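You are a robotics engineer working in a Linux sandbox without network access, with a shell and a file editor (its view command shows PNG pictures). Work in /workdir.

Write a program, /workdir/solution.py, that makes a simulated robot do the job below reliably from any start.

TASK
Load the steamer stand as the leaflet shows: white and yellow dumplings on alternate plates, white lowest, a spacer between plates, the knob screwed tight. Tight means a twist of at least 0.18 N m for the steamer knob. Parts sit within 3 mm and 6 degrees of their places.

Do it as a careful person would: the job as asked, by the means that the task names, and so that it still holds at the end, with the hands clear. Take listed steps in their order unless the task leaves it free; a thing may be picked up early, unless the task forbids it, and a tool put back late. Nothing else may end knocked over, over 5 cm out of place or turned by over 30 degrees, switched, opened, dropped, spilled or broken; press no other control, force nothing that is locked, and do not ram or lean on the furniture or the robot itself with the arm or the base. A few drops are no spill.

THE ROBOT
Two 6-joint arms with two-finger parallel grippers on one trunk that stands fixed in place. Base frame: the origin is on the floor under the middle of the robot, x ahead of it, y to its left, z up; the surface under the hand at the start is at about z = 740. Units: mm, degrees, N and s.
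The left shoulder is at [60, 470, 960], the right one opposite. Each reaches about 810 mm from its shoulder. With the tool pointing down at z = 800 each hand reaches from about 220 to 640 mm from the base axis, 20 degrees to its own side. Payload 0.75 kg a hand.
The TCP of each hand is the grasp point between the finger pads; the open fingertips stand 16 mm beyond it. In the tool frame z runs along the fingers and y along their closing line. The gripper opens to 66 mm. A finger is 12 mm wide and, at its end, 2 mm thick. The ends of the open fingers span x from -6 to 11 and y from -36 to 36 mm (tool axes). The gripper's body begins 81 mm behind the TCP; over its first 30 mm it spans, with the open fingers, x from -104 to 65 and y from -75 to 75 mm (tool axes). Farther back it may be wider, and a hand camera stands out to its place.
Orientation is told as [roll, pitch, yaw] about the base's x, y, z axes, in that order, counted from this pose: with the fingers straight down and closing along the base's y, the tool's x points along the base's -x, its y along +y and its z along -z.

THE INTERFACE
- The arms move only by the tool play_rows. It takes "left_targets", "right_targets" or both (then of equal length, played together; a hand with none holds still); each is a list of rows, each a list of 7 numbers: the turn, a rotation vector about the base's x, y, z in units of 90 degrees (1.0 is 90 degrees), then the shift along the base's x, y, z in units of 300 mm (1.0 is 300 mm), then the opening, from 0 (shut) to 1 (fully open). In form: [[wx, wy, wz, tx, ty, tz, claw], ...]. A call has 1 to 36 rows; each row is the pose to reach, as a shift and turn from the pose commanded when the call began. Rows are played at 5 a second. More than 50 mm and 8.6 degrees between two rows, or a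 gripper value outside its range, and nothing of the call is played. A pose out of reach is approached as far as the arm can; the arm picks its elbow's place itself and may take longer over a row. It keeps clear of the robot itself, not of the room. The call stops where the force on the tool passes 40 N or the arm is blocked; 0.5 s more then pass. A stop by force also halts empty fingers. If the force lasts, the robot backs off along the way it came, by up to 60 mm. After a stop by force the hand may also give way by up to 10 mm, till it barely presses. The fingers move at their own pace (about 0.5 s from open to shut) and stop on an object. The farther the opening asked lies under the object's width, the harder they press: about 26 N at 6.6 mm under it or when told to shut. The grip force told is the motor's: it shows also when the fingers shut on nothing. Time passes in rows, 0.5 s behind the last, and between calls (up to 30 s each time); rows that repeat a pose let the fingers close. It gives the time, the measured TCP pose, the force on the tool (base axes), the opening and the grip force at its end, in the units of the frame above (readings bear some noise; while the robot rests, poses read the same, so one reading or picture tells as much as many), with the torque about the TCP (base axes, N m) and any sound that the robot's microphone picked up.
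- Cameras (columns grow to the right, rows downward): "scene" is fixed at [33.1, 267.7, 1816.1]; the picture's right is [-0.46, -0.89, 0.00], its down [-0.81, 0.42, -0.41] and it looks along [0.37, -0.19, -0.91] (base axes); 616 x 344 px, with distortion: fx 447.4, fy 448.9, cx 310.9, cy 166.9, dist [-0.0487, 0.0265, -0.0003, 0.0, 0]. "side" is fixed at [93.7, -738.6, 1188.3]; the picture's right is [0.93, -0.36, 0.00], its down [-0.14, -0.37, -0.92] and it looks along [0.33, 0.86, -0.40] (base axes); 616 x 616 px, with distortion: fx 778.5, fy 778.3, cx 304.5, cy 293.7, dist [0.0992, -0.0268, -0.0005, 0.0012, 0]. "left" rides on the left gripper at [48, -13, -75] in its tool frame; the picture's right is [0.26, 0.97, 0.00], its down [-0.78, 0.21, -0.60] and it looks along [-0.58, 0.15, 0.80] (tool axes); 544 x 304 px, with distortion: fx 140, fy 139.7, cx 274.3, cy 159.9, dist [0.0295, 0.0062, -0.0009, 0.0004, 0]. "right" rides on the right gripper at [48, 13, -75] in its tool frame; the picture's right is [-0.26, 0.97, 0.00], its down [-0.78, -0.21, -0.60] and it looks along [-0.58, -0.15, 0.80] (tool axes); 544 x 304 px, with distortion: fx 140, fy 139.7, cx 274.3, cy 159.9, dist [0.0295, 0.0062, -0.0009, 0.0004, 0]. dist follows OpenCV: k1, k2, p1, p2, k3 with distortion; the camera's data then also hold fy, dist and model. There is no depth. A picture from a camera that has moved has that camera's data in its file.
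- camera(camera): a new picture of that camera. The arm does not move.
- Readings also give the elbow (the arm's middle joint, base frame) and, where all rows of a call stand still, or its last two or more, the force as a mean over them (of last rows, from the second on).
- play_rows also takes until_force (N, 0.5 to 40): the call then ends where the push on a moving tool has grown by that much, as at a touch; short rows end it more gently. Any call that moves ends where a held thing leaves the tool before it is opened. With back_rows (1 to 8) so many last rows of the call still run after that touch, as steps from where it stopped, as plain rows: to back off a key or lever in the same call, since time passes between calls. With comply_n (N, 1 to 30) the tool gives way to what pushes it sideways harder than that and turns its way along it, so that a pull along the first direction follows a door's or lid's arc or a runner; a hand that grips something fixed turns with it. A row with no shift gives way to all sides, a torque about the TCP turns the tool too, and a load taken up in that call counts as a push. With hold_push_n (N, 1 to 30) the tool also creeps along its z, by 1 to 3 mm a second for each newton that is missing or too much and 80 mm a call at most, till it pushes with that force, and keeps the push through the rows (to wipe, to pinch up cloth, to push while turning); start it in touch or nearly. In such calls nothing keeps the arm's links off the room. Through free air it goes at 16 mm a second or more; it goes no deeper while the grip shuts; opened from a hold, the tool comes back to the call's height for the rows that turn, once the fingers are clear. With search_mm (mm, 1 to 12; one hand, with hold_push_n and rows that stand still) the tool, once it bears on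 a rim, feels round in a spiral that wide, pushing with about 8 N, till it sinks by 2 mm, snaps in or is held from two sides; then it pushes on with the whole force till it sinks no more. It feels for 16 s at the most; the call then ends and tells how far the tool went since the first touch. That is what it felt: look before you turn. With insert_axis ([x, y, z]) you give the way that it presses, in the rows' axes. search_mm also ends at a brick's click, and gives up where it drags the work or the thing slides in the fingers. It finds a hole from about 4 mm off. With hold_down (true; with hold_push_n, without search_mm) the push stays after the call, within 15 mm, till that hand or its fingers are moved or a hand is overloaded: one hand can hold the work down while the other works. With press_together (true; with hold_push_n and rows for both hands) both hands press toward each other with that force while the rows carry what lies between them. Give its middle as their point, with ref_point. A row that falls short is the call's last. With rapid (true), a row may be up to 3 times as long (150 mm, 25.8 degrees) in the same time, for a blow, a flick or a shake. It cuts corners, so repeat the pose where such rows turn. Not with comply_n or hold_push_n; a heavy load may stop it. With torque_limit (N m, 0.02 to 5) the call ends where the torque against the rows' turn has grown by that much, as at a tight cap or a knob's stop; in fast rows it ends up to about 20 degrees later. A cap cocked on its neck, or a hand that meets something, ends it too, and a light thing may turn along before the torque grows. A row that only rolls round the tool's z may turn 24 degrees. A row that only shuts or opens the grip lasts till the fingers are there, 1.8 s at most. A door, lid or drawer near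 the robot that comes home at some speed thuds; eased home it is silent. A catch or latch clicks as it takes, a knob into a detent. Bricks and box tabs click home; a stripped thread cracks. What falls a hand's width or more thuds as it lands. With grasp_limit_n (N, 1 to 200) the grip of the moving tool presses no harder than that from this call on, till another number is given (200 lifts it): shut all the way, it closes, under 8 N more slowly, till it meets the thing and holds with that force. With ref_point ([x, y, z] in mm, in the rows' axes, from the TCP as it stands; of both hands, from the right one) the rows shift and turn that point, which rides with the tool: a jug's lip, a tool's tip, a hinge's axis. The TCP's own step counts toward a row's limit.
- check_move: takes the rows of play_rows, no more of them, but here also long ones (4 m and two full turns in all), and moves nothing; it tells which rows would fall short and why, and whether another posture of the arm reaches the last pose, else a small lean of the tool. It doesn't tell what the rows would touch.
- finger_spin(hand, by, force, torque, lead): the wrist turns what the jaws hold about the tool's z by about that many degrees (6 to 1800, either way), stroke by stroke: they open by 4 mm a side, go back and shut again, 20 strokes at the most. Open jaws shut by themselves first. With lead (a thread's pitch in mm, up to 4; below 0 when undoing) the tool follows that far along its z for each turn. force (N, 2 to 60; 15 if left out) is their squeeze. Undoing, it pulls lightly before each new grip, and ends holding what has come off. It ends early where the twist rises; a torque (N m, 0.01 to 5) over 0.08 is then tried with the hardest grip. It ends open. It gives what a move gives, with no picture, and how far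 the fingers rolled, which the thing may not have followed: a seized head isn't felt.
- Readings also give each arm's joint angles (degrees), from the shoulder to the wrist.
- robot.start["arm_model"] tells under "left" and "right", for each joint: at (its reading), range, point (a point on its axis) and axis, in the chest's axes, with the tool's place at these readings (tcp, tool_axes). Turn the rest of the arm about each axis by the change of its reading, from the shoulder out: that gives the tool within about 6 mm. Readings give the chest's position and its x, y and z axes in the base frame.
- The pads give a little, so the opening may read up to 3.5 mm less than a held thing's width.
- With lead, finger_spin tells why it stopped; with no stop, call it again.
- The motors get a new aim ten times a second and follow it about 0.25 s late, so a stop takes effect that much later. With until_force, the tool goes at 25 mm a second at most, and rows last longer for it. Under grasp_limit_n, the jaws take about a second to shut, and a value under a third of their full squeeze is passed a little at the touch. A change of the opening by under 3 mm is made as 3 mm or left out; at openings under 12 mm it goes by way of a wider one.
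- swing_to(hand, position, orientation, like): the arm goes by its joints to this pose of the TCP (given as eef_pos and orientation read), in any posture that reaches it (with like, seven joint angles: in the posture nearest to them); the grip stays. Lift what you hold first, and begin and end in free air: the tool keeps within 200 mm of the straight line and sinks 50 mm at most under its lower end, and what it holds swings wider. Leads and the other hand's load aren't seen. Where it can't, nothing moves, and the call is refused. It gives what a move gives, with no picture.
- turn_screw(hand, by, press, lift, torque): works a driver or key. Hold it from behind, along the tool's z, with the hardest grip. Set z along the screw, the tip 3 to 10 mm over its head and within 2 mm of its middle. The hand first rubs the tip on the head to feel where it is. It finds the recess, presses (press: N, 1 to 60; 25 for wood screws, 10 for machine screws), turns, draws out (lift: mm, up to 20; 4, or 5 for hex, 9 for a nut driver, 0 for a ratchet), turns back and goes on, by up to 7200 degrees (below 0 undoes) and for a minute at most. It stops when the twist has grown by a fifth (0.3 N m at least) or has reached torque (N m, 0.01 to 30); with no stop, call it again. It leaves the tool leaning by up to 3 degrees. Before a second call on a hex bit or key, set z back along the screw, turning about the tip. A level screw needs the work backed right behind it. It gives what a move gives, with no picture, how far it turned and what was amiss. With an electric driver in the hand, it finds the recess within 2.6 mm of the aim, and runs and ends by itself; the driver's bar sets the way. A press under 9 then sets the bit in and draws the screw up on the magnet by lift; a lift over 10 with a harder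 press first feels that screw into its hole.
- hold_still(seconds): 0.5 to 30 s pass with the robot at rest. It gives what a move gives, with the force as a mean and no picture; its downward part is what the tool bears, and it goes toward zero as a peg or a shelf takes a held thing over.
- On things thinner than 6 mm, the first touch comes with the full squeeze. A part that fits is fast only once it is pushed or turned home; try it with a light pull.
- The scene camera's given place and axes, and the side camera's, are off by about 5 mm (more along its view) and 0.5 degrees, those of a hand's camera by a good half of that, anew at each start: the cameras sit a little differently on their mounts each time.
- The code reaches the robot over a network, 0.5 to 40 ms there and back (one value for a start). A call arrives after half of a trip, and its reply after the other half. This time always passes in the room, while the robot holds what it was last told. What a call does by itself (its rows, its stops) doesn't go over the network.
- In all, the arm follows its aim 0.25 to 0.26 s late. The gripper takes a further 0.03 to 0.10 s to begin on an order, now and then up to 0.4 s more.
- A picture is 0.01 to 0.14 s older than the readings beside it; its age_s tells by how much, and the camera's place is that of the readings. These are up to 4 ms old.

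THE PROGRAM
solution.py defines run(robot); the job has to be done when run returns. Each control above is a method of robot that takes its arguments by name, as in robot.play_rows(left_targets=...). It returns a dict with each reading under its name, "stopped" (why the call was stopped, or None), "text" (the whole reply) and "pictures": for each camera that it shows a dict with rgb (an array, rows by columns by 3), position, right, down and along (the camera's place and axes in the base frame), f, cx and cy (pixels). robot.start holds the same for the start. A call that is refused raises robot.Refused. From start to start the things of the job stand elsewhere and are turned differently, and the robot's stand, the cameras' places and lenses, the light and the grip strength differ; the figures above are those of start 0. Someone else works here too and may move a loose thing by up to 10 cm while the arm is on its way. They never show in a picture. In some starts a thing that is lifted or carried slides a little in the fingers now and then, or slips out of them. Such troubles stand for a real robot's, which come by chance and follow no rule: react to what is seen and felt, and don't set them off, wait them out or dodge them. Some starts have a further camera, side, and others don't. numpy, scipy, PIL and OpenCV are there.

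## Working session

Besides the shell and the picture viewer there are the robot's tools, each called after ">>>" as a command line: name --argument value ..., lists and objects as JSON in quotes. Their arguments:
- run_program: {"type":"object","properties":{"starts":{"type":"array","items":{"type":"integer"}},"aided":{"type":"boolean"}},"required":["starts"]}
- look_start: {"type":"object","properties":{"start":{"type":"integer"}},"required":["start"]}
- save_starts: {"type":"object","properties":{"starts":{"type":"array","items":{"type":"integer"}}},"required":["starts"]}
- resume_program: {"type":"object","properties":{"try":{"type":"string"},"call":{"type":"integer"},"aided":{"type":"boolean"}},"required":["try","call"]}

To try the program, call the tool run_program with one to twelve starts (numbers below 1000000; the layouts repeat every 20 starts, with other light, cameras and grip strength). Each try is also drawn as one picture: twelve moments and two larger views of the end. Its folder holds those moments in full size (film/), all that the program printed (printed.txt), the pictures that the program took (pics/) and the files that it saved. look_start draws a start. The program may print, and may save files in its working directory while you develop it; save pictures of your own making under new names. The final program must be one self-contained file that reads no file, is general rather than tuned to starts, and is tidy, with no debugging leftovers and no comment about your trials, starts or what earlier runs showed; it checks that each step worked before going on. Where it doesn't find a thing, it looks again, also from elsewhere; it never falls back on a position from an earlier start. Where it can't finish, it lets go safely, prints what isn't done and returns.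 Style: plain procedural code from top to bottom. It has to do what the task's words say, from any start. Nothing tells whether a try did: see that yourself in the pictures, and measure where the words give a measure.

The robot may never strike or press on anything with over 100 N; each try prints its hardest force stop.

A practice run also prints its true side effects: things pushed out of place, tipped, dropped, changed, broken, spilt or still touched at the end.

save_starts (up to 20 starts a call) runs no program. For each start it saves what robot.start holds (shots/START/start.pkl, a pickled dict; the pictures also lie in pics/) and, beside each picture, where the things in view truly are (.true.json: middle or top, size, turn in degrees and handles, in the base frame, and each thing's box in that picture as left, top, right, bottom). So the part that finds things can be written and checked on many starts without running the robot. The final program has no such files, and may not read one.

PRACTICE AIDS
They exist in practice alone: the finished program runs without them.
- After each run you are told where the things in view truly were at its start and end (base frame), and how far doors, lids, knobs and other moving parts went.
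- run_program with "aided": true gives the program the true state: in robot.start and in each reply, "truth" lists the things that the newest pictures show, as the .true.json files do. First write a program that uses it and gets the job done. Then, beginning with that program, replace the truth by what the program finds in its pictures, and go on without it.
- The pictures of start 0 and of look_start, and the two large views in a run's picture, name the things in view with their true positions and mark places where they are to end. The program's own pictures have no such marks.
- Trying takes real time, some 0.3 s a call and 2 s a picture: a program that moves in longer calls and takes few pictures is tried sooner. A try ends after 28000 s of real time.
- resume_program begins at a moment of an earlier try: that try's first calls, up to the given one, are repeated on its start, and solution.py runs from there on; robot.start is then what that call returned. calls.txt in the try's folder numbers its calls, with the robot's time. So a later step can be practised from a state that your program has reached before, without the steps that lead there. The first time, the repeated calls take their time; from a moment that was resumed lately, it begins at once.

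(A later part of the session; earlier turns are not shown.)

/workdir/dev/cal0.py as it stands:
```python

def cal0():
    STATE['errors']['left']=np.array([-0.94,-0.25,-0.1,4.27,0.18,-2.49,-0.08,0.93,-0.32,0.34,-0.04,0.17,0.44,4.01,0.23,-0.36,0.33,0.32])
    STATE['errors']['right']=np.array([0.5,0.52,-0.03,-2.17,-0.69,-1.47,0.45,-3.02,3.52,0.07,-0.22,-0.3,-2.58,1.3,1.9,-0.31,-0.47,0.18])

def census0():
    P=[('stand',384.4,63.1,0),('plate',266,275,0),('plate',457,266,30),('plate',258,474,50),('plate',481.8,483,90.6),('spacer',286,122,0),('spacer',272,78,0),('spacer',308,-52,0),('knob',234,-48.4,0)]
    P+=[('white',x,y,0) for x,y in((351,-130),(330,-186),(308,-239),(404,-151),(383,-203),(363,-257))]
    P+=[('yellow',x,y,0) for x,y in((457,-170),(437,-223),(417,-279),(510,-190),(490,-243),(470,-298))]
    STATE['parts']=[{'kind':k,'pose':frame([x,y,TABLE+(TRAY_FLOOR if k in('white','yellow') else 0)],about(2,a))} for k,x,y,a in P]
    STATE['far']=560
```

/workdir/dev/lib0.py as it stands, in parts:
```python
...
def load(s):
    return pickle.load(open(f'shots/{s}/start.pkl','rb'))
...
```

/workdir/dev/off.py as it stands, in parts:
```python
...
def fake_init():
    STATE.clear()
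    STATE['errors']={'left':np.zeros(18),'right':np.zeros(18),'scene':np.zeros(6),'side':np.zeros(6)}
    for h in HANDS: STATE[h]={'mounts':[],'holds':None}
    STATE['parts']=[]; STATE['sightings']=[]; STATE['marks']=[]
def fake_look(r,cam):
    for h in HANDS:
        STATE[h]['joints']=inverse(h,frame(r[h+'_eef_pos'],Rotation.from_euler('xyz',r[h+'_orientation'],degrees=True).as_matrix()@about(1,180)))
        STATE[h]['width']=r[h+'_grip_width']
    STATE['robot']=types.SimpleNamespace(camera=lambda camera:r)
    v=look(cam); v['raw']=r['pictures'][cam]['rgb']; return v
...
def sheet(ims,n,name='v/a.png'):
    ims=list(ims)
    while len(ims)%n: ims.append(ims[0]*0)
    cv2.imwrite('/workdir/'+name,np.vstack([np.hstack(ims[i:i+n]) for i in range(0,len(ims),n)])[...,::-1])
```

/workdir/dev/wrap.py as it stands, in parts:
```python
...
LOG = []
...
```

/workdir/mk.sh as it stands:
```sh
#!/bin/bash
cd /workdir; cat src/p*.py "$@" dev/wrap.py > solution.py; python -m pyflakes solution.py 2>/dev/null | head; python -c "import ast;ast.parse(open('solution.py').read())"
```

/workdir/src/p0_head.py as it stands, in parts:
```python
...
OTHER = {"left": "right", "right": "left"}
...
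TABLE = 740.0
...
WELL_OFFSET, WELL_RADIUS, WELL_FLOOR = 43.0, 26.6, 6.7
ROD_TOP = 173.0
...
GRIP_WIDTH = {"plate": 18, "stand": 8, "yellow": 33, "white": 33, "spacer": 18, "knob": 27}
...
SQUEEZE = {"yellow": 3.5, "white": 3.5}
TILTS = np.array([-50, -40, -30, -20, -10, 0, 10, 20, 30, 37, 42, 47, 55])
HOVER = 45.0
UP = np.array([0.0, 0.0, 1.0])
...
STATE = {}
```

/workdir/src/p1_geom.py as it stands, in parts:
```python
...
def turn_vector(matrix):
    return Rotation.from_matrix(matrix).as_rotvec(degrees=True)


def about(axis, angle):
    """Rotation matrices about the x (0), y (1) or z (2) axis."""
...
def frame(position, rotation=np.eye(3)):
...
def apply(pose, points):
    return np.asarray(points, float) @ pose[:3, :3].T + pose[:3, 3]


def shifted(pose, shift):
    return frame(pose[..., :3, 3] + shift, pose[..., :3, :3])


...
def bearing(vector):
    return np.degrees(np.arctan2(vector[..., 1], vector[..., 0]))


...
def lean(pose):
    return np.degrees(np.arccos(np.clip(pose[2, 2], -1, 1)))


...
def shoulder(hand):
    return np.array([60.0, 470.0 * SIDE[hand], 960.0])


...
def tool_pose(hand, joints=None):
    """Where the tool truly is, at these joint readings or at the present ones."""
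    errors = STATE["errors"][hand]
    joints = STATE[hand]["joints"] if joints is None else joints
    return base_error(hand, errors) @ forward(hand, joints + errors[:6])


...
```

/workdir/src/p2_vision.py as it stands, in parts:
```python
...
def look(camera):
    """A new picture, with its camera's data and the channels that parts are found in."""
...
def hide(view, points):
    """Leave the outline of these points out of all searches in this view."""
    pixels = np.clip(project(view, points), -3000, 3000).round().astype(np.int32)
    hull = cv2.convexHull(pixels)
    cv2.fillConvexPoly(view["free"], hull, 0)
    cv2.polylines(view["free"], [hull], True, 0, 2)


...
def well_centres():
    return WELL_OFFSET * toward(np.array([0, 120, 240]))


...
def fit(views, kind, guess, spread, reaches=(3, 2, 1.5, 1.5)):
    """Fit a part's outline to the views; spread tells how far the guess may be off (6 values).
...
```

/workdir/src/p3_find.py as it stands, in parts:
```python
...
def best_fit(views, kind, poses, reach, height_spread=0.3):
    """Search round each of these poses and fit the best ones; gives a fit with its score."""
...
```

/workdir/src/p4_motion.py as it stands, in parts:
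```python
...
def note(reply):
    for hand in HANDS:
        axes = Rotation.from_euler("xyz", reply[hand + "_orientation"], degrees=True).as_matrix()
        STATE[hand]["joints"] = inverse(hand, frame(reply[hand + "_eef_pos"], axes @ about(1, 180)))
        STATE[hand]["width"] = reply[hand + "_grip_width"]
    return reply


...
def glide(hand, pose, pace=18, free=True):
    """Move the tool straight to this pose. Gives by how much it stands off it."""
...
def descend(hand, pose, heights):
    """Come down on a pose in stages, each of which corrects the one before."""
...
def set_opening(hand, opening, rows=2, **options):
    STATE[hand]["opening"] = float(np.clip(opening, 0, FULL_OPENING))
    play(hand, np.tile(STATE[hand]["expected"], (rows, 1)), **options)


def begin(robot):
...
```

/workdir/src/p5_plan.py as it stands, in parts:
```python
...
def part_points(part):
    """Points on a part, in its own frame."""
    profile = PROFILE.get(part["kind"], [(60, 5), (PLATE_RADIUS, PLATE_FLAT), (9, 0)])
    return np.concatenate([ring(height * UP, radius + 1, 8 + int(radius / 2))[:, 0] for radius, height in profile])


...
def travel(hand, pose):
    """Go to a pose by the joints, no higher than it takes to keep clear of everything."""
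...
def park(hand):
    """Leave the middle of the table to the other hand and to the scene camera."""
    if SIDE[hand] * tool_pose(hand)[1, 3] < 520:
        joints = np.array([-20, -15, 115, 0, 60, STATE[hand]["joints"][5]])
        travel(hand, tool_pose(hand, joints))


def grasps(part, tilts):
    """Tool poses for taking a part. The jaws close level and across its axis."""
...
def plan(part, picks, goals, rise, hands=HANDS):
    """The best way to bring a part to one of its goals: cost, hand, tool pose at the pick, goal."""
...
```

View /workdir/v/a.png

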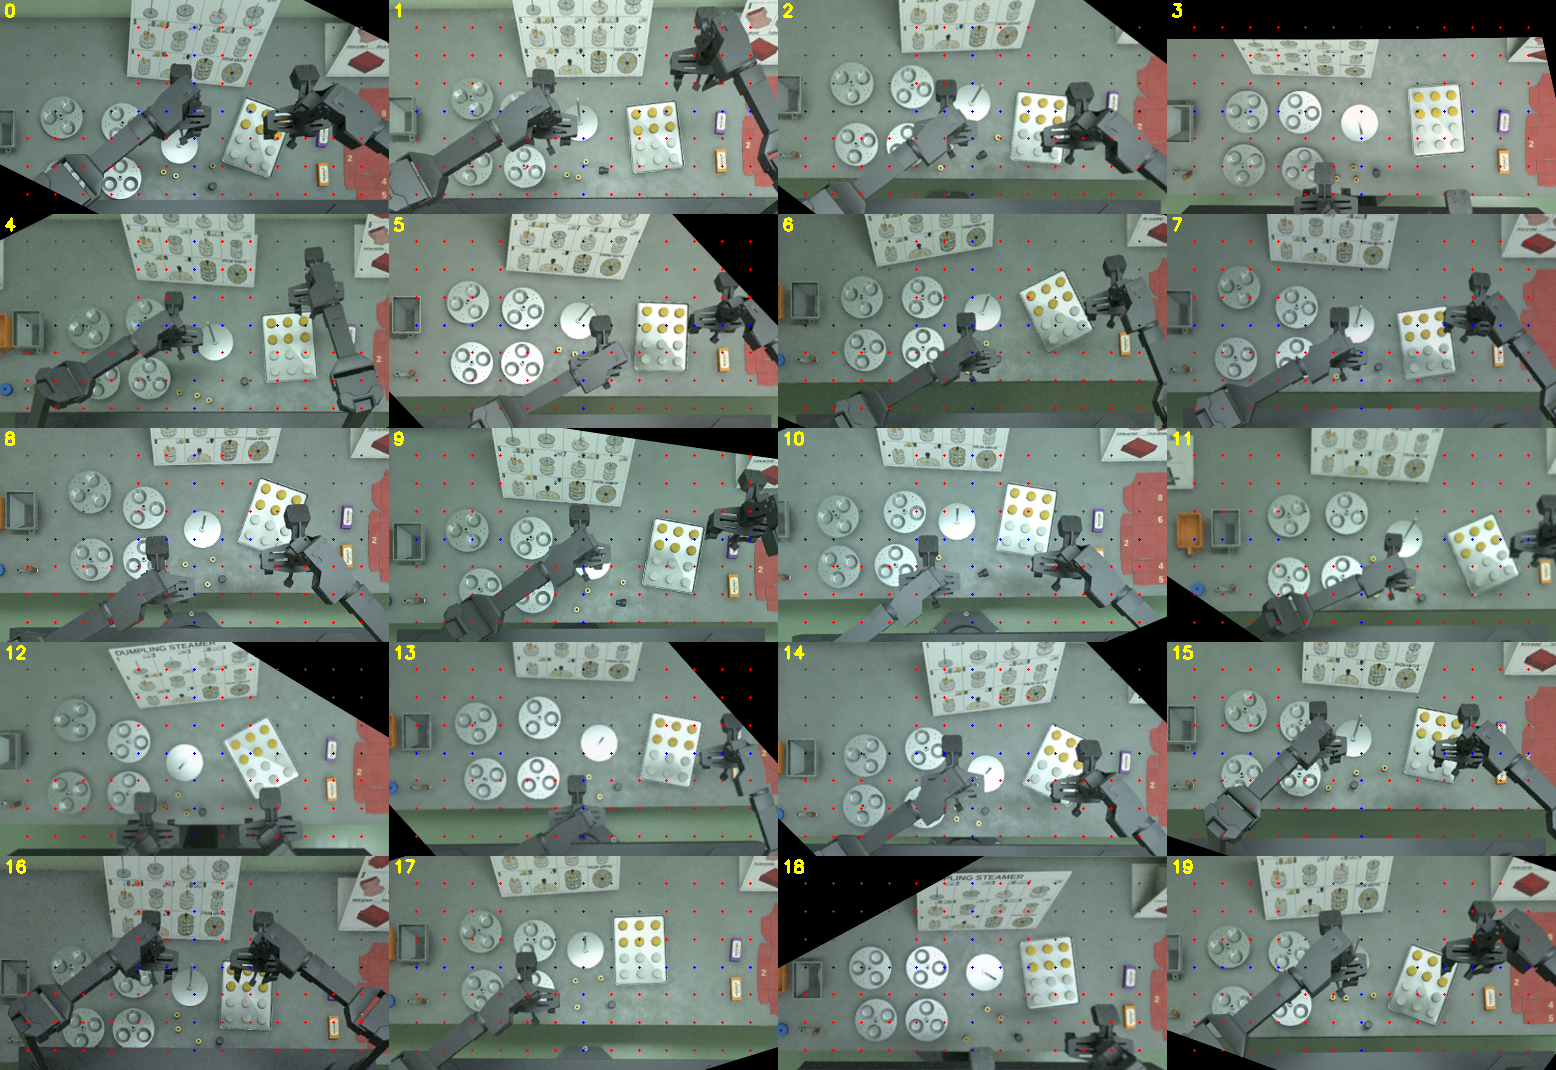

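```bash
cd /workdir; cat > dev/e6.py <<'EOF'

def masked(view, parts):
    view = dict(view, free=view["free"].copy())
    for part in parts:
        hide(view, apply(part["pose"], part_points(part)))
    return view

def desc(T): return 'head %.0f tilt %.0f'%(bearing(np.cross(UP,T[:3,1])),np.degrees(np.arcsin(T[2,0])))

def locate(part, view, reach=8):
    found = best_fit([view], part["kind"], [part["pose"]], reach)
    print('  locate',part['kind'],found['pose'][:3,3],found['pose'][:3,3]-part['pose'][:3,3],'yaw %.1f'%bearing(found['pose'][:3,0]),'score %.2f share %.2f'%(found['score'],found['share']))
    if found["score"] > 0.4: part["pose"] = found["pose"]
    return found["score"] > 0.4

def gauge(hand, view):
    arm = STATE[hand]; part = arm["holds"]
    local = dict(view, pose=np.linalg.inv(tool_pose(hand, view["joints"])) @ view["pose"])
    spread = [3, 3, 3, 4, 4, 4] if part["kind"] == "plate" else [2, 1, 2, 0.5, 2 if part["kind"]=="spacer" else .5, 0.5]
    found = fit([local], part["kind"], arm["grip"], spread, (5, 3, 2, 1.5))
    print('  gauge',found['pose'][:3,3]-arm['grip'][:3,3],turn_vector(found['pose'][:3,:3]@arm['grip'][:3,:3].T),'share %.2f'%found['share'],found['sought'],'width',arm['width'])
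    if found["share"] > 0.4: arm["grip"] = found["pose"]
    part["pose"] = tool_pose(hand) @ arm["grip"]

def pick(part, goals, rise, tilts=TILTS):
    cost, hand, grasp, goal = plan(part, grasps(part, tilts), goals, rise)
    print('==',part['kind'],'call',len(LOG),hand,'%.2f'%cost,desc(grasp),desc(goal@np.linalg.inv(part['pose'])@grasp))
    arm = STATE[hand]; grip = np.linalg.inv(grasp) @ part["pose"]
    park(OTHER[hand])
    arm["opening"] = GRIP_WIDTH[part["kind"]] + 14
    travel(hand, shifted(grasp, HOVER * UP))
    locate(part, look(hand))
    grasp = part["pose"] @ np.linalg.inv(grip)
    print('  down',descend(hand, grasp, (22, 8, 0)))
    set_opening(hand, 0, 3, grasp_limit_n=SQUEEZE.get(part["kind"], 200))
    print('  width',arm['width'],LOG[-1][2][hand+'_grasp_force'])
    grip = np.linalg.inv(tool_pose(hand)) @ part["pose"]; print('  y',grip[1,3]); grip[1, 3] = 0
    arm.update(holds=part, grip=grip)
    print('  lift',glide(hand, shifted(grasp, HOVER * UP)),LOG[-1][2][hand+'_contact_force'])
    gauge(hand, look(hand))
    return hand, goal

def let_go(hand, rise):
    arm = STATE[hand]; part = arm["holds"]
    part["pose"] = tool_pose(hand) @ arm["grip"]
    set_opening(hand, GRIP_WIDTH[part["kind"]] + 8, 3)
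    arm["holds"] = None
    glide(hand, shifted(tool_pose(hand), rise * UP), 25)

def thread(part, stack, z, yaws, tilts=TILTS, release=True):
    base = [p for p in stack if p['kind'] in ('stand','plate')][-1]
    rise = ROD_TOP + 14 - z
    at = lambda: np.r_[base['pose'][:2,3], TABLE + z]
    hand, goal = pick(part, frame(at(), about(2, yaws)), rise, tilts)
    arm = STATE[hand]
    place = goal @ np.linalg.inv(arm['grip'])
    aside = place[:3,1] * (125 if part['kind']=='plate' else 0)
    aside *= np.sign(aside @ (shoulder(hand) - place[:3,3]))
    travel(hand, shifted(place, rise * UP + aside))
    view = look(hand); gauge(hand, view)
    locate(base, masked(view, stack[stack.index(base)+1:] + [part]) if 0 else masked(view,[p for p in stack if p['pose'][2,3]>base['pose'][2,3]+2]+[part]))
    goal[:3,3] = at(); place = goal @ np.linalg.inv(arm['grip'])
    print('  over',descend(hand, place, (rise, rise - 10)))
    miss = glide(hand, shifted(place, (rise - 20) * UP), 4, False); print('  in',miss)
    miss = glide(hand, shifted(place, max(rise - 30,0) * UP), 4, False); print('  in',miss)
    look(hand)
    if miss[2] > 5: raise Exception('stuck')
    for h in np.arange(rise - 30, 5, -45)[1:]: print('  along',glide(hand, shifted(place, h * UP), 10))
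    if rise>40: print('  along',glide(hand, shifted(place, 8 * UP), 10))
    print('  seat',glide(hand, shifted(place, -2 * UP), 4, False))
    print('  seat',glide(hand, shifted(place, -6 * UP), 4, False),(tool_pose(hand)@arm['grip'])[:3,3],LOG[-1][2][hand+'_contact_force'])
    if not release: return hand
    let_go(hand, rise + 25)
    part['pose'][:3,:3]=goal[:3,:3]
    view=look(hand); locate(part, view)
    if part['kind']=='plate': f=fit([view],'plate',part['pose'],[3,3,3,2,2,2]); print('  free',f['pose'][:3,3],lean(f['pose']))
    stack.append(part)

def fill(part, stack, plate, k):
    at = lambda: apply(plate['pose'], well_centres()[k] + WELL_FLOOR * UP)
    hand, goal = pick(part, frame(at(), about(2, np.arange(0,360,10))), HOVER)
    arm = STATE[hand]
    travel(hand, shifted(goal @ np.linalg.inv(arm['grip']), HOVER * UP))
    view = look(hand); gauge(hand, view)
    locate(plate, masked(view,[p for p in stack if p['pose'][2,3]>plate['pose'][2,3]+2]+[part]))
    goal[:3,3] = at(); place = goal @ np.linalg.inv(arm['grip'])
    print('  over',descend(hand, place, (20, 6)))
    print('  seat',glide(hand, shifted(place, -1 * UP), 4, False))
    let_go(hand, HOVER)
    part['pose']=goal; locate(part, look(hand)); stack.append(part)

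def run(robot):
    begin(robot); cal0(); census0(); P=STATE['parts']; stack=[P[0]]; A=np.arange(0,360,10)
    z=12
    for k in range(2):
        thread(P[1+k],stack,z,60*k+30+np.array([0,120,240])); z=P[1+k]['pose'][2,3]-TABLE
        robot.camera(camera='side')
        if k<3: thread(P[5+k],stack,z+29,A)
        for j in range(3): fill(P[9+(k%2)*6+(k//2)*3+j],stack,P[1+k],j)
        robot.camera(camera='side')
        z+=46
EOF
./mk.sh dev/cal0.py dev/e6.py
```

```text
(no output)
```

>>> run_program --starts '[0]' --aided true

```text
start 0: the program ran to its end; ended at 300 s after 216 calls; force stops 0; side effects: none; picture: runs/009_start0/film.png
truly, at the start (base frame, mm): steamer stand middle [384.0, 64.0, 826.0], turned -95.0 degrees; steamer plate middle [266.0, 275.0, 754.0], turned -90.0 degrees; white dumpling middle [351.0, -130.0, 759.0], turned 5.0 degrees; white dumpling middle [330.0, -186.0, 759.0], turned 31.0 degrees; white dumpling middle [308.0, -239.0, 759.0], turned -72.0 degrees; brass spacer middle [286.0, 122.0, 750.0], turned -115.0 degrees; steamer plate middle [457.0, 266.0, 754.0], turned -60.0 degrees; yellow dumpling middle [457.0, -170.0, 759.0], turned -18.0 degrees; yellow dumpling middle [437.0, -223.0, 759.0], turned -177.0 degrees; yellow dumpling middle [417.0, -279.0, 759.0], turned 103.0 degrees; brass spacer middle [272.0, 78.0, 750.0], turned -75.0 degrees; steamer plate middle [258.0, 474.0, 754.0], turned -40.0 degrees; white dumpling middle [404.0, -151.0, 759.0], turned -142.0 degrees; white dumpling middle [383.0, -203.0, 759.0], turned -8.0 degrees; white dumpling middle [363.0, -257.0, 759.0], turned 32.0 degrees; brass spacer middle [308.0, -52.0, 750.0], turned -90.0 degrees
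truly, at the end (base frame, mm): steamer stand middle [385.0, 64.0, 826.0], turned -95.0 degrees; steamer plate middle [385.0, 63.0, 763.0], turned -60.0 degrees; white dumpling middle [423.0, 85.0, 768.0], turned -21.0 degrees; white dumpling middle [347.0, 87.0, 768.0], turned 120.0 degrees; white dumpling middle [385.0, 21.0, 768.0], turned 8.0 degrees; steamer plate middle [385.0, 64.0, 805.0], turned -120.0 degrees; yellow dumpling middle [421.0, 42.0, 810.0], turned -28.0 degrees; yellow dumpling middle [388.0, 109.0, 810.0], turned -157.0 degrees; yellow dumpling middle [348.0, 41.0, 810.0], turned 172.0 degrees; brass spacer middle [385.0, 64.0, 830.0], turned -106.0 degrees; steamer plate middle [258.0, 474.0, 754.0], turned -40.0 degrees; white dumpling middle [404.0, -151.0, 759.0], turned -142.0 degrees; white dumpling middle [383.0, -203.0, 759.0], turned -8.0 degrees; white dumpling middle [363.0, -257.0, 759.0], turned 32.0 degrees; brass spacer middle [308.0, -52.0, 750.0], turned -90.0 degrees; steamer plate middle [482.0, 483.0, 754.0], turned 1.0 degrees
[-0.1  -0.34 -0.11] [0.04 0.71 0.04] share 0.93 57 width 17.8
  gauge [-0.68  0.42  1.95] [0.09 0.44 0.09] share 0.89 57 width 17.8
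  locate plate [384.73  63.17 791.66] [-0.15  0.12  0.04] yaw -30.1 score 0.44 share 0.97
  over [-0.14  0.54  0.55]
  in [-0.79 -0.6  -0.2 ]
  in [-0.79 -0.45  0.81]
  along [-1.28 -0.57 -0.05]
  along [-1.19 -0.65  1.91]
  seat [-0.97 -0.91  0.23]
  seat [-0.81 -1.3   3.65] [383.85  61.79 818.3 ] [-3.0, 2.1, 7.8]
  locate spacer [383.01  62.07 818.3 ] [-0.84  0.28 -0.  ] yaw -30.0 score 0.07 share 0.39
== yellow call 160 right 0.55 head 90 tilt 30 head 80 tilt 30
  locate yellow [ 456.59 -170.8   743.64] [-0.41 -0.8   0.04] yaw -0.0 score 0.95 share 1.00
  down [-0.39 -0.33  0.42]
  width 28.6 2.8
  y -1.1033773477834075
  lift [0.5  0.21 0.9 ] [-1.1, 0.4, -7.6]
  gauge [ 0.04 -0.02  0.08] [-0.02  0.   -0.01] share 0.57 42 width 29.2
  gauge [-0.01  0.22 -0.04] [-0.   -0.01 -0.  ] share 0.62 42 width 29.2
  locate plate [385.01  63.14 791.53] [ 0.28 -0.02 -0.13] yaw -29.9 score 0.81 share 0.94
  over [-1.01 -0.1   0.14]
  seat [-0.66  0.03 -0.16]
  locate yellow [421.17  41.79 798.24] [-1.12  0.07  0.02] yaw -10.0 score 0.94 share 1.00
== yellow call 177 right 3.48 head -100 tilt -50 head -80 tilt -50
  locate yellow [ 436.52 -223.21  743.54] [-0.48 -0.21 -0.06] yaw 0.0 score 0.63 share 0.49
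  down [ 0.45 -0.13  0.07]
  width 29.2 2.5
  y 1.7339856695092521
  lift [-1.22  0.51  0.87] [9.6, 3.5, -8.6]
  gauge [ 0.13  0.06 -3.38] [-0.01 -0.1   0.01] share 0.61 61 width 29.4
  gauge [-0.34 -0.76  2.77] [-0.02  0.06  0.03] share 0.33 63 width 29.4
  locate plate [385.78  61.97 792.41] [ 0.77 -1.17  0.89] yaw -29.8 score 0.26 share 0.72
  over [2.5  1.47 4.51]
  seat [ 4.28  2.5  11.17]
  locate yellow [388.26 104.09 798.23] [ 3.35 -2.06  0.  ] yaw 20.0 score 0.17 share 0.31
== yellow call 197 right 0.41 head -60 tilt 30 head 10 tilt 30
  locate yellow [ 416.85 -279.02  743.64] [-0.15 -0.02  0.04] yaw -0.0 score 0.95 share 1.00
  down [ 0.46  0.68 -0.27]
  width 29.8 3.7
  y 1.1847775213931584
  lift [0.84 0.66 0.2 ] [0.4, -1.0, -7.5]
  gauge [ 0.23 -0.68 -0.21] [-0.05  0.02 -0.03] share 0.66 41 width 29.8
  gauge [ 0.02  0.12 -0.  ] [-0.01  0.01 -0.  ] share 0.68 41 width 29.8
  locate plate [385.22  63.4  791.54] [0.21 0.26 0.02] yaw -29.7 score 0.88 share 0.91
  over [-1.29 -0.74 -0.33]
  seat [ 0.26 -1.02  0.19]
  locate yellow [348.76  39.75 798.26] [ 0.68 -1.98  0.02] yaw 70.0 score 0.95 share 1.00
calls 217 pics 48 cpu 14
```

```bash
cd /workdir; head -75 runs/009_start0/printed.txt
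```

```text
== plate call 1 left 0.76 head -150 tilt 47 head -120 tilt 47
  locate plate [265.64 274.8  739.93] [-0.36 -0.2  -0.07] yaw 0.1 score 0.92 share 0.97
  down [ 0.5  -0.17  0.24]
  width 17.6 25.8
  y 0.7999978481565932
  lift [-1.1  -1.29 -1.25] [7.9, -4.1, -9.8]
  gauge [-0.11 -0.53 -1.28] [ 4.47 -0.55 -3.74] share 0.81 69 width 17.0
  gauge [ 0.12  0.08 -0.03] [-0.08  0.01  0.04] share 0.93 70 width 17.0
  locate stand [384.15  63.04 739.99] [-0.25 -0.06 -0.01] yaw -0.0 score 0.30 share 0.84
  over [ 0.39 -0.56 -0.07]
  in [-0.01 -0.37  0.24]
  in [-0.33 -0.46 -0.  ]
  along [-0.01  0.02  0.61]
  along [-0.07  0.03  0.23]
  along [-0.44  0.3   0.91]
  along [-0.02 -0.22  0.3 ]
  seat [-0.06 -0.12 -0.03]
  seat [ 0.14 -0.52  3.9 ] [384.49  62.59 749.9 ] [-16.3, 14.0, 11.5]
  locate plate [384.64  62.87 749.87] [ 0.15  0.27 -0.04] yaw 29.9 score 0.98 share 0.97
  free [384.58  62.81 749.38] 0.6082753651840422
== spacer call 27 left 0.75 head -110 tilt 47 head -120 tilt 47
  locate spacer [285.53 121.38 739.94] [-0.47 -0.62 -0.06] yaw 0.0 score 0.83 share 0.76
  down [ 0.06  0.   -0.42]
  width 17.4 25.2
  y 0.8797168834711044
  lift [-0.1  -1.03  0.2 ] [7.1, -5.6, -9.2]
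  gauge [0.16 0.02 1.17] [0.04 0.88 0.05] share 0.91 56 width 17.4
  gauge [-0.23  0.02  0.55] [0.03 0.53 0.03] share 0.80 56 width 17.4
  locate plate [384.15  62.73 749.86] [-0.49 -0.13 -0.01] yaw 29.7 score 0.28 share 1.00
  over [ 0.09  0.04 -0.77]
  in [-0.14 -0.72  2.94]
  in [-0.44 -0.79  1.94]
  along [-0.57 -0.58  1.44]
  along [-0.76 -0.51  1.45]
  along [-0.67 -0.51  0.54]
  seat [-0.86 -0.6   0.32]
  seat [-0.79 -0.79  3.84] [383.79  62.   776.75] [-13.7, 9.1, 8.7]
  locate spacer [387.92  63.99 776.75] [ 4.13  1.99 -0.  ] yaw -10.0 score 0.04 share 0.16
== white call 52 left 0.93 head -80 tilt 42 head -100 tilt 42
  locate white [ 351.47 -132.    743.57] [ 0.47 -2.   -0.03] yaw 0.0 score 0.66 share 0.60
  down [-1.29 -0.61  0.69]
  width 29.6 2.9
  y -0.7844998321321555
  lift [-0.4  -1.14 -1.34] [8.4, -14.0, -9.2]
  gauge [0.37 0.35 0.36] [0.03 0.01 0.02] share 0.43 42 width 29.4
  gauge [-0.21  0.03  0.4 ] [0.01 0.   0.01] share 0.60 42 width 29.4
  locate plate [384.35  62.84 749.77] [-0.29 -0.02 -0.1 ] yaw 30.3 score 0.91 share 0.96
  over [-0.19  0.25 -0.3 ]
  seat [-0.41 -0.62  0.47]
  locate white [422.6   84.53 756.48] [ 1.14 -0.02  0.01] yaw -20.0 score 0.97 share 1.00
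== white call 71 right 0.60 head -50 tilt 30 head 40 tilt 30
  locate white [ 330.22 -186.24  743.61] [ 0.22 -0.24  0.01] yaw -0.0 score 0.79 share 0.65
  down [-0.16  1.04 -0.13]
  width 28.8 3.6
  y 0.9432249365170264
  lift [0.04 0.88 0.71] [-0.7, -0.6, -8.3]
  gauge [-0.77 -0.25  1.13] [-0.03  0.   -0.02] share 0.78 40 width 29.0
  gauge [ 0.88  0.27 -0.15] [ 0.   -0.01  0.  ] share 0.60 40 width 29.0
  locate plate [384.63  62.96 749.74] [ 0.28  0.12 -0.03] yaw 30.2 score 0.92 share 0.90
  over [-0.43 -0.01 -0.13]
  seat [0.01 2.   2.35]
  locate white [347.56  86.01 756.45] [0.24 1.69 0.  ] yaw 90.0 score 0.96 share 1.00
== white call 90 right 0.53 head -60 tilt 37 head 20 tilt 37
  locate white [ 308.51 -240.38  743.59] [ 0.51 -1.38 -0.01] yaw 0.0 score 0.80 share 0.77
  down [ 0.12 -0.17 -0.69]
  width 28.6 4.5
  y 1.7508444661803253
  lift [0.8  0.8  2.05] [3.8, 7.6, -8.2]
  gauge [-1.69 -0.28  0.29] [-0.02  0.01 -0.01] share 0.59 39 width 28.8
  gauge [-0.41 -0.4   1.17] [-0.03 -0.   -0.02] share 0.64 42 width 28.8
  locate plate [384.67  63.03 749.53] [ 0.04  0.07 -0.21] yaw 30.1 score 0.68 share 0.91
  over [-0.19  0.59  0.18]
  seat [-0.3   0.57 -0.28]
  locate white [384.56  18.99 756.24] [-0.16 -1.04  0.01] yaw 80.0 score 0.96 share 1.00
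== plate call 109 left 0.65 head -80 tilt 42 head -140 tilt 42
```

View /workdir/runs/009_start0/film.png

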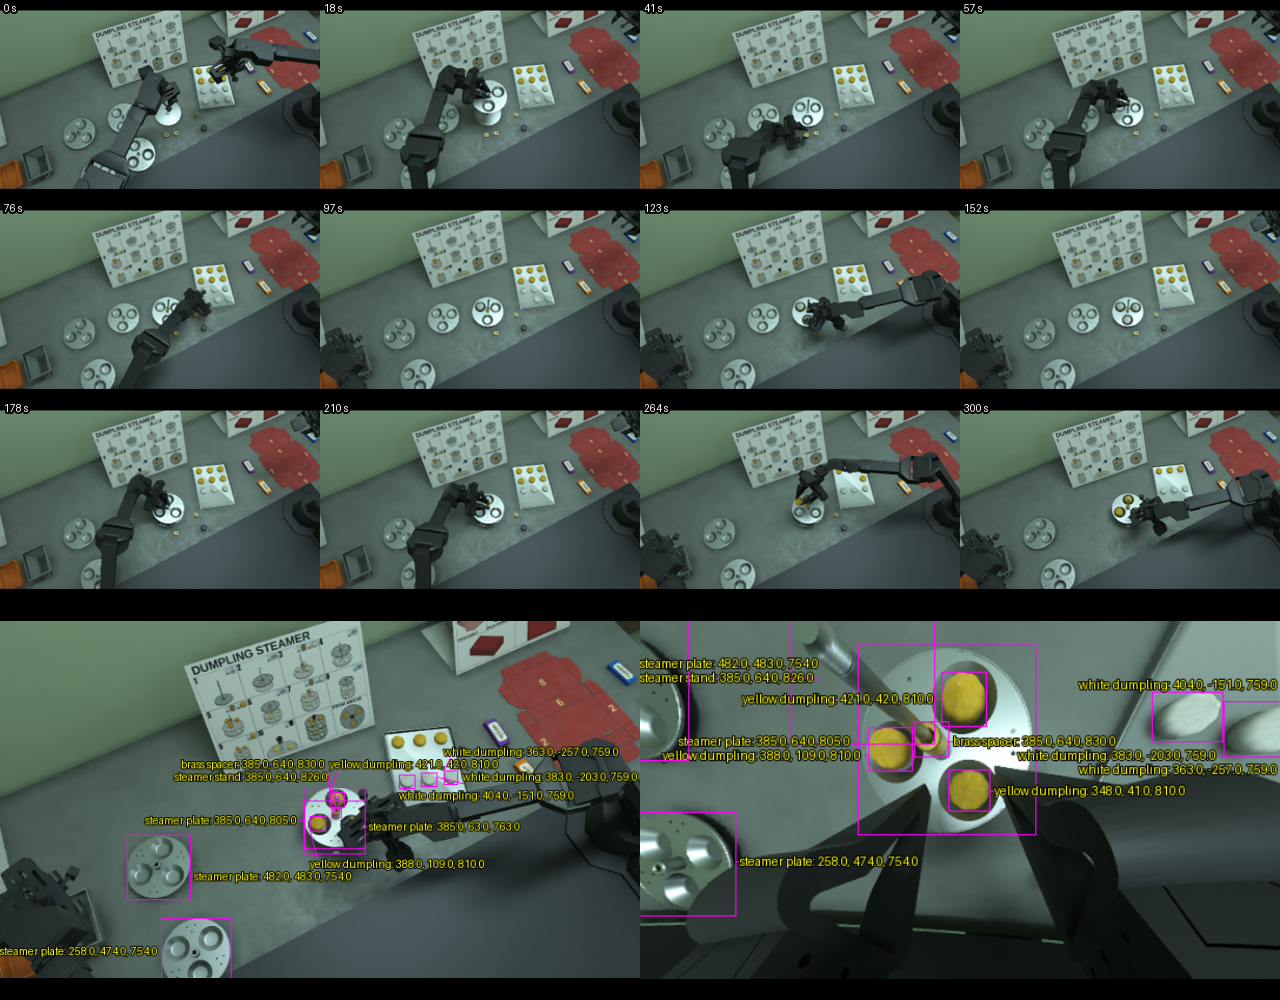

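```bash
cd /workdir; sed -n 75,100p runs/009_start0/printed.txt; cat >> dev/off.py <<'EOF'
def logviews(run,cams=('left','right','scene')):
    L=pickle.load(open(glob.glob(f'/workdir/runs/{run}*/log.pkl')[0],'rb')); fake_init(); last=L[0][2]; out=[]
    for i,(name,kw,r,st) in enumerate(L):
        if 'left_eef_pos' in r: last=r
        if name!='camera' or kw['camera'] not in cams: continue
        STATE['errors'].update(st['errors']); v=fake_look({**last,**r},kw['camera']); v['call']=i; v['st']=st; v['truth']=r.get('truth'); out.append(v)
    return L,out
def label(im,t):
    im=im.copy(); cv2.putText(im,str(t),(3,14),0,.45,(255,255,0),1); return im
EOF
cat > dev/c6.py <<'EOF'
from off import *
L,V=logviews('009')
sheet([label((255*(v['raw'][:,72:472]/255)**.8).astype(np.uint8),v['call']) for v in V[:16]],4)
EOF
python dev/c6.py
```

```text
== plate call 109 left 0.65 head -80 tilt 42 head -140 tilt 42
  locate plate [456.81 265.63 740.02] [-0.19 -0.37  0.02] yaw 30.0 score 0.95 share 0.97
  down [-0.77  0.5   0.14]
  width 17.2 25.7
  y -0.1455714794741425
  lift [-1.66 -0.3  -0.42] [8.2, -2.5, -9.8]
  gauge [ 0.35 -0.32  0.41] [ 0.55  0.37 -0.32] share 0.99 67 width 17.2
  gauge [-0.02 -0.02 -0.04] [0.13 0.21 0.07] share 0.94 67 width 17.2
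  locate plate [382.58  61.93 749.52] [-2.1  -1.1  -0.01] yaw 30.3 score 0.07 share 0.33
  over [-0.32 -0.37  1.07]
  in [-0.08  0.23  0.46]
  in [-0.3   0.38  1.31]
  along [-0.18  0.18  1.04]
  along [-0.66  0.41 -0.31]
  along [-0.17 -0.88  1.17]
  seat [-0.57  0.02  0.53]
  seat [-0.31 -0.11  1.73] [384.47  62.77 791.6 ] [0.3, -0.8, 5.3]
  locate plate [384.87  63.05 791.61] [0.4  0.28 0.01] yaw -29.8 score 0.89 share 0.96
  free [384.93  62.95 791.89] 0.6625737526776364
== spacer call 135 left 0.82 head -90 tilt 47 head -120 tilt 47
  locate spacer [272.37  77.23 739.98] [ 0.37 -0.77 -0.02] yaw -0.0 score 0.69 share 0.76
  down [-0.37 -0.36 -0.41]
  width 17.8 26.9
  y -0.5822729015814048
  lift [ 0.55 -0.08  0.09] [6.6, -6.4, -9.2]
  gauge [-0.1  -0.34 -0.11] [0.04 0.71 0.04] share 0.93 57 width 17.8
```

View /workdir/v/a.png

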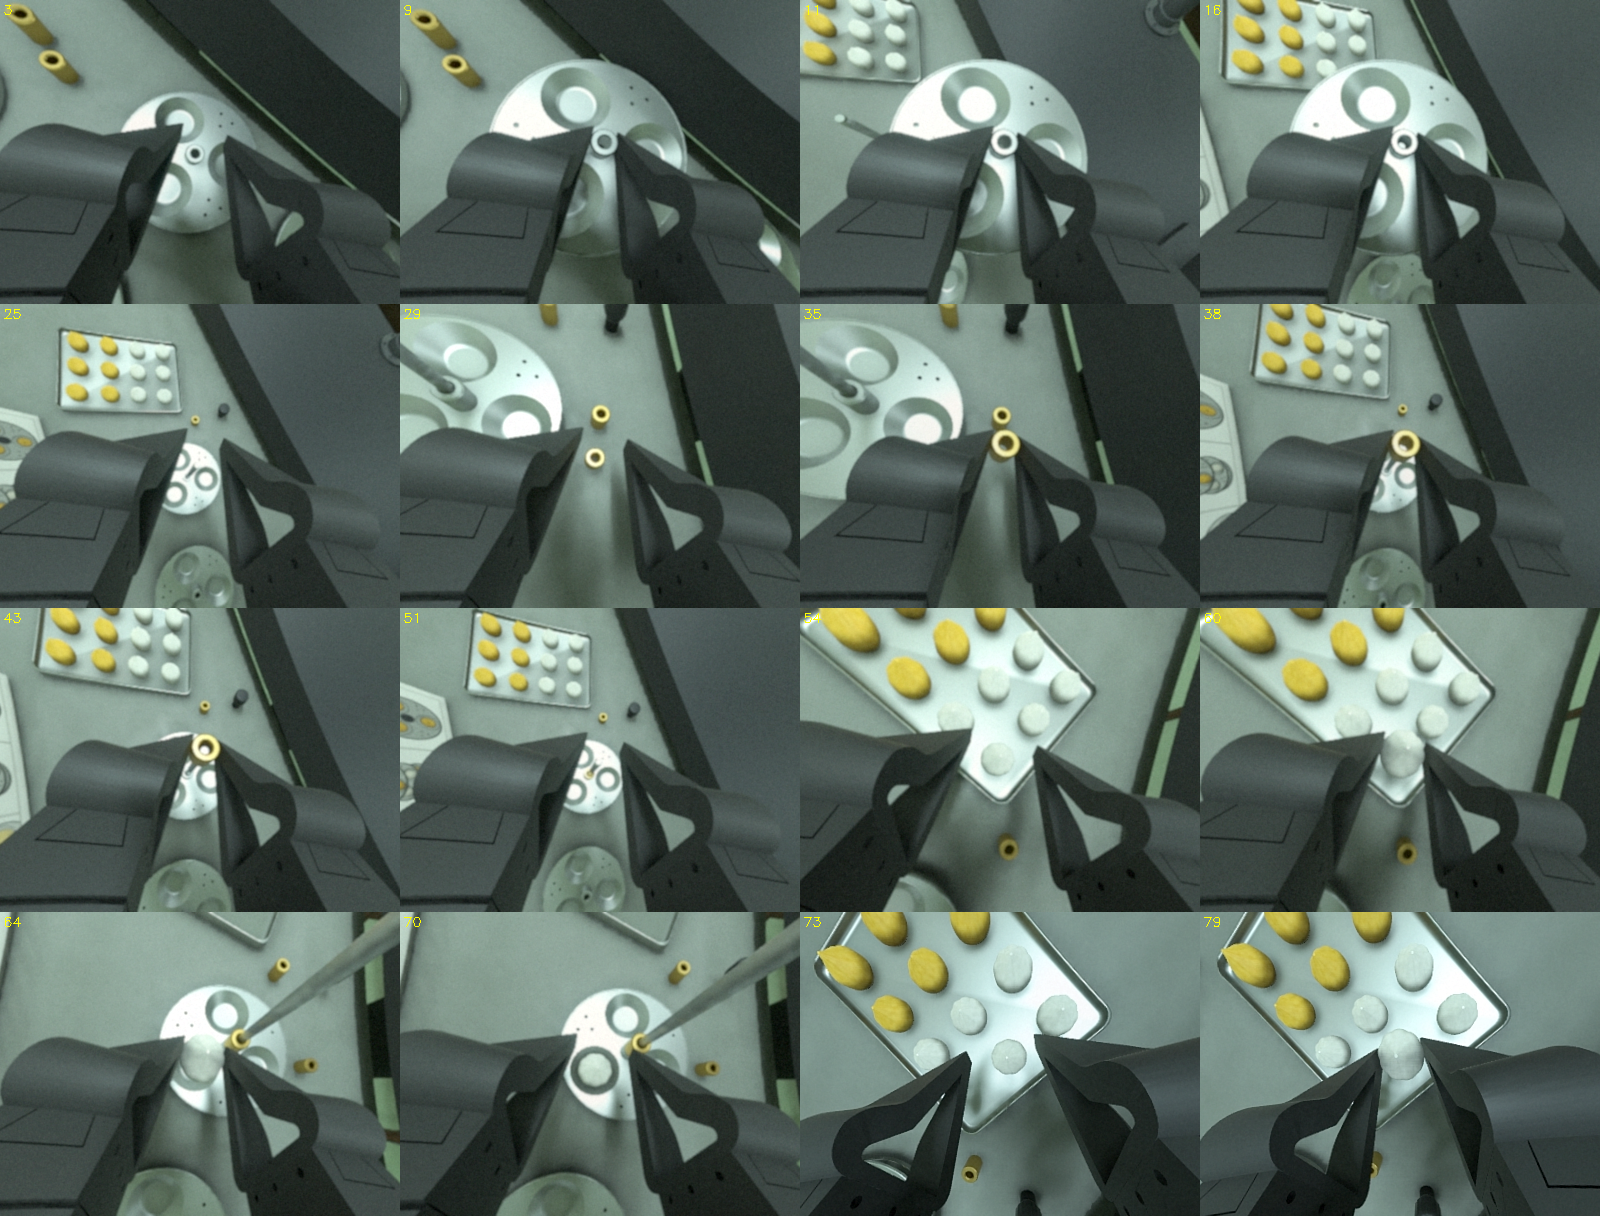

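```bash
cd /workdir; python - <<'EOF'
s=open('dev/e6.py').read()
s=s[:s.index('def run(robot)')]
open('dev/e6lib.py','w').write(s)
EOF
cat > dev/e7.py <<'EOF'

def run(robot):
    begin(robot); cal0(); census0(); P=STATE['parts']; stack=[P[0]]; A=np.arange(0,360,10)
    for k in range(4):
        z=9.3+42*k
        thread(P[1+k],stack,z,60*k+30+np.array([0,120,240]))
        if k<3: thread(P[5+k],stack,z+29,A)
    part=P[8]; base=P[4]
    hand,goal=pick(part,frame(np.r_[base['pose'][:2,3],TABLE+164],about(2,A)),25,[0])
    arm=STATE[hand]; print(arm['grip'])
    place=goal@np.linalg.inv(arm['grip'])
    travel(hand,shifted(place,30*UP)); view=look(hand); gauge(hand,view); locate(base,masked(view,[part]))
    robot.camera(camera='side')
    goal[:2,3]=base['pose'][:2,3]; place=goal@np.linalg.inv(arm['grip'])
    print(descend(hand,place,(22,13)))
    for z in (9,6,3,0,-3): print(z,glide(hand,shifted(place,z*UP),4,False),LOG[-1][2][hand+'_contact_force'],len(LOG))
    robot.camera(camera='side'); look(hand)
    for k in range(4):
        r=note(robot.finger_spin(hand=hand,by=360,force=15,torque=.25,lead=1.0)); print(r['text'][:r['text'].index('clock')],r['text'][r['text'].index('chest axes'):],r['stopped'],tool_pose(hand)[:3,3],arm['joints'],arm['width'],r['clock'],r[hand+'_ft_torque'])
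        look(hand); robot.camera(camera='side')
    print(r.keys())
EOF
./mk.sh dev/cal0.py dev/e6lib.py dev/e7.py
```

```text
(no output)
```

>>> run_program --starts '[0]' --aided true

```text
start 0: the program ran to its end; ended at 333 s after 203 calls; force stops 0; side effects: none; picture: runs/010_start0/film.png
truly, at the start (base frame, mm): steamer stand middle [384.0, 64.0, 826.0], turned -95.0 degrees; steamer plate middle [266.0, 275.0, 754.0], turned -90.0 degrees; white dumpling middle [351.0, -130.0, 759.0], turned 5.0 degrees; white dumpling middle [330.0, -186.0, 759.0], turned 31.0 degrees; white dumpling middle [308.0, -239.0, 759.0], turned -72.0 degrees; brass spacer middle [286.0, 122.0, 750.0], turned -115.0 degrees; steamer plate middle [457.0, 266.0, 754.0], turned -60.0 degrees; yellow dumpling middle [457.0, -170.0, 759.0], turned -18.0 degrees; yellow dumpling middle [437.0, -223.0, 759.0], turned -177.0 degrees; yellow dumpling middle [417.0, -279.0, 759.0], turned 103.0 degrees; brass spacer middle [272.0, 78.0, 750.0], turned -75.0 degrees; steamer plate middle [258.0, 474.0, 754.0], turned -40.0 degrees; white dumpling middle [404.0, -151.0, 759.0], turned -142.0 degrees; white dumpling middle [383.0, -203.0, 759.0], turned -8.0 degrees; white dumpling middle [363.0, -257.0, 759.0], turned 32.0 degrees; brass spacer middle [308.0, -52.0, 750.0], turned -90.0 degrees
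truly, at the end (base frame, mm): steamer stand middle [385.0, 63.0, 826.0], turned -96.0 degrees; steamer plate middle [385.0, 63.0, 763.0], turned -60.0 degrees; white dumpling middle [351.0, -130.0, 759.0], turned 5.0 degrees; white dumpling middle [330.0, -186.0, 759.0], turned 31.0 degrees; white dumpling middle [308.0, -239.0, 759.0], turned -72.0 degrees; steamer plate middle [385.0, 63.0, 805.0], turned -110.0 degrees; yellow dumpling middle [457.0, -170.0, 759.0], turned -18.0 degrees; yellow dumpling middle [437.0, -223.0, 759.0], turned -177.0 degrees; yellow dumpling middle [417.0, -279.0, 759.0], turned 103.0 degrees; steamer plate middle [385.0, 63.0, 847.0], turned 179.0 degrees; white dumpling middle [404.0, -151.0, 759.0], turned -142.0 degrees; white dumpling middle [383.0, -203.0, 759.0], turned -8.0 degrees; white dumpling middle [363.0, -257.0, 759.0], turned 32.0 degrees; steamer plate middle [385.0, 63.0, 889.0], turned -120.0 degrees; yellow dumpling middle [513.0, -190.0, 759.0], turned 53.0 degrees; yellow dumpling middle [491.0, -245.0, 759.0], turned -62.0 degrees
.    1.  ]]
  gauge [ 1.21 -0.11 -0.52] [-0.12 -0.29 -0.  ] share 0.67 49 width 26.5
  locate plate [384.68  63.4  875.65] [-0.21  0.52 -0.31] yaw -29.6 score 0.88 share 0.92
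[ 0.21 -0.39 -0.21]
9 [ 0.5   0.17 -0.82] [2.0, -4.5, 5.4] 186
6 [-0.49 -0.55  0.35] [1.5, -4.9, 4.8] 187
3 [-0.58 -0.85  3.25] [1.8, -3.1, 9.7] 188
0 [-0.38 -0.94  6.14] [4.8, -10.4, 18.2] 189
-3 [-0.16 -0.93  9.24] [3.8, -8.5, 19.5] 190
  [call 192 finger_spin stopped: the arm has no room for the strokes]
 chest axes: [[1.0, 0.0, 0.0], [0.0, 1.0, 0.0], [0.0, 0.0, 1.0]]
fingers rolled: 63.0
strokes: 4
stopped: the arm has no room for the strokes the arm has no room for the strokes [385.37  62.42 950.9 ] [  53.28   36.75   56.67   -5.12   87.22 -164.91] 26.2 280.8 [-0.38, -0.24, 0.03]
  [call 195 finger_spin stopped: the force on the tool changed by as much as was asked; the commanded pose is now the measured one]
 chest axes: [[1.0, 0.0, 0.0], [0.0, 1.0, 0.0], [0.0, 0.0, 1.0]]
stopped: the force on the tool changed by as much as was asked; the commanded pose is now the measured one
fingers rolled: 60.0
strokes: 1 the force on the tool changed by as much as was asked; the commanded pose is now the measured one [384.3   64.23 990.93] [  53.52   36.88   48.79   -5.73   95.52 -174.3 ] 65.9 326.0 [-0.32, -0.14, 0.03]
  [call 198 finger_spin stopped: the jaws are shut, and hold nothing]
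 chest axes: [[1.0, 0.0, 0.0], [0.0, 1.0, 0.0], [0.0, 0.0, 1.0]]
fingers rolled: 0.0
strokes: 0
stopped: the jaws are shut, and hold nothing the jaws are shut, and hold nothing [384.53  62.88 993.23] [  53.61   36.89   48.34   -5.77   95.57 -174.32] 0.0 330.5 [-0.27, -0.08, 0.12]
  [call 201 finger_spin stopped: the jaws are shut, and hold nothing]
 chest axes: [[1.0, 0.0, 0.0], [0.0, 1.0, 0.0], [0.0, 0.0, 1.0]]
fingers rolled: 0.0
strokes: 0
stopped: the jaws are shut, and hold nothing the jaws are shut, and hold nothing [384.53  62.88 993.23] [  53.61   36.89   48.34   -5.77   95.57 -174.32] 0.0 332.6 [-0.28, -0.09, 0.1]
dict_keys(['stopped', 'text', 'clock', 'left_eef_pos', 'left_orientation', 'left_contact_force', 'left_mean force', 'left_ft_torque', 'left_grip_width', 'left_grasp_force', 'left_joint angles', 'left_elbow', 'right_eef_pos', 'right_orientation', 'right_contact_force', 'right_mean force', 'right_ft_torque', 'right_grip_width', 'right_grasp_force', 'right_joint angles', 'right_elbow', 'chest position', 'chest axes', 'fingers rolled', 'strokes', 'truth', 'pictures'])
calls 204 pics 49 cpu 9
```

```bash
cd /workdir; grep -A40 '== knob' runs/010_start0/printed.txt | head -18; grep -E 'free|  in ' runs/010_start0/printed.txt
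```

```text
== knob call 169 left 0.60 head 20 tilt 0 head 40 tilt 0
  locate knob [231.87 -49.01 739.96] [-2.13 -0.61 -0.04] yaw 0.0 score 0.70 share 0.56
  down [-0.03  0.25  0.89]
  width 26.5 26.0
  y -0.029034388498757835
  lift [ 0.1  -0.63 -1.43] [-1.0, 1.3, -7.3]
  gauge [-0.54 -0.14  1.67] [ 0.04 -0.06 -0.  ] share 0.48 54 width 26.5
[[ 0.94  0.34  0.   -0.54]
 [ 0.34 -0.94  0.   -0.14]
 [ 0.   -0.   -1.   31.96]
 [ 0.    0.    0.    1.  ]]
  gauge [ 1.21 -0.11 -0.52] [-0.12 -0.29 -0.  ] share 0.67 49 width 26.5
  locate plate [384.68  63.4  875.65] [-0.21  0.52 -0.31] yaw -29.6 score 0.88 share 0.92
[ 0.21 -0.39 -0.21]
9 [ 0.5   0.17 -0.82] [2.0, -4.5, 5.4] 186
6 [-0.49 -0.55  0.35] [1.5, -4.9, 4.8] 187
3 [-0.58 -0.85  3.25] [1.8, -3.1, 9.7] 188
0 [-0.38 -0.94  6.14] [4.8, -10.4, 18.2] 189
  in [ 0.26 -0.37  0.09]
  in [ 0.28 -0.63  0.7 ]
  free [384.82  62.5  750.03] 0.8900953434171067
  in [ 0.01 -0.7   0.07]
  in [-0.09 -0.76 -0.47]
  in [ 0.52 -0.68 -0.48]
  in [-0.51 -0.7   0.18]
  free [385.    62.61 791.6 ] 0.2096404215765696
  in [ 0.   -1.07  2.97]
  in [-0.38  0.02  0.85]
  in [ 0.08 -1.12 -0.03]
  in [-0.14 -0.66  1.45]
  free [385.21  62.33 833.66] 0.744790386519335
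  in [-0.26 -0.24  1.52]
  in [-0.46 -0.28  0.22]
  in [-0.74  0.53  0.29]
  in [-0.26 -0.05  0.4 ]
  free [384.99  62.87 875.28] 0.6668322332326649
```

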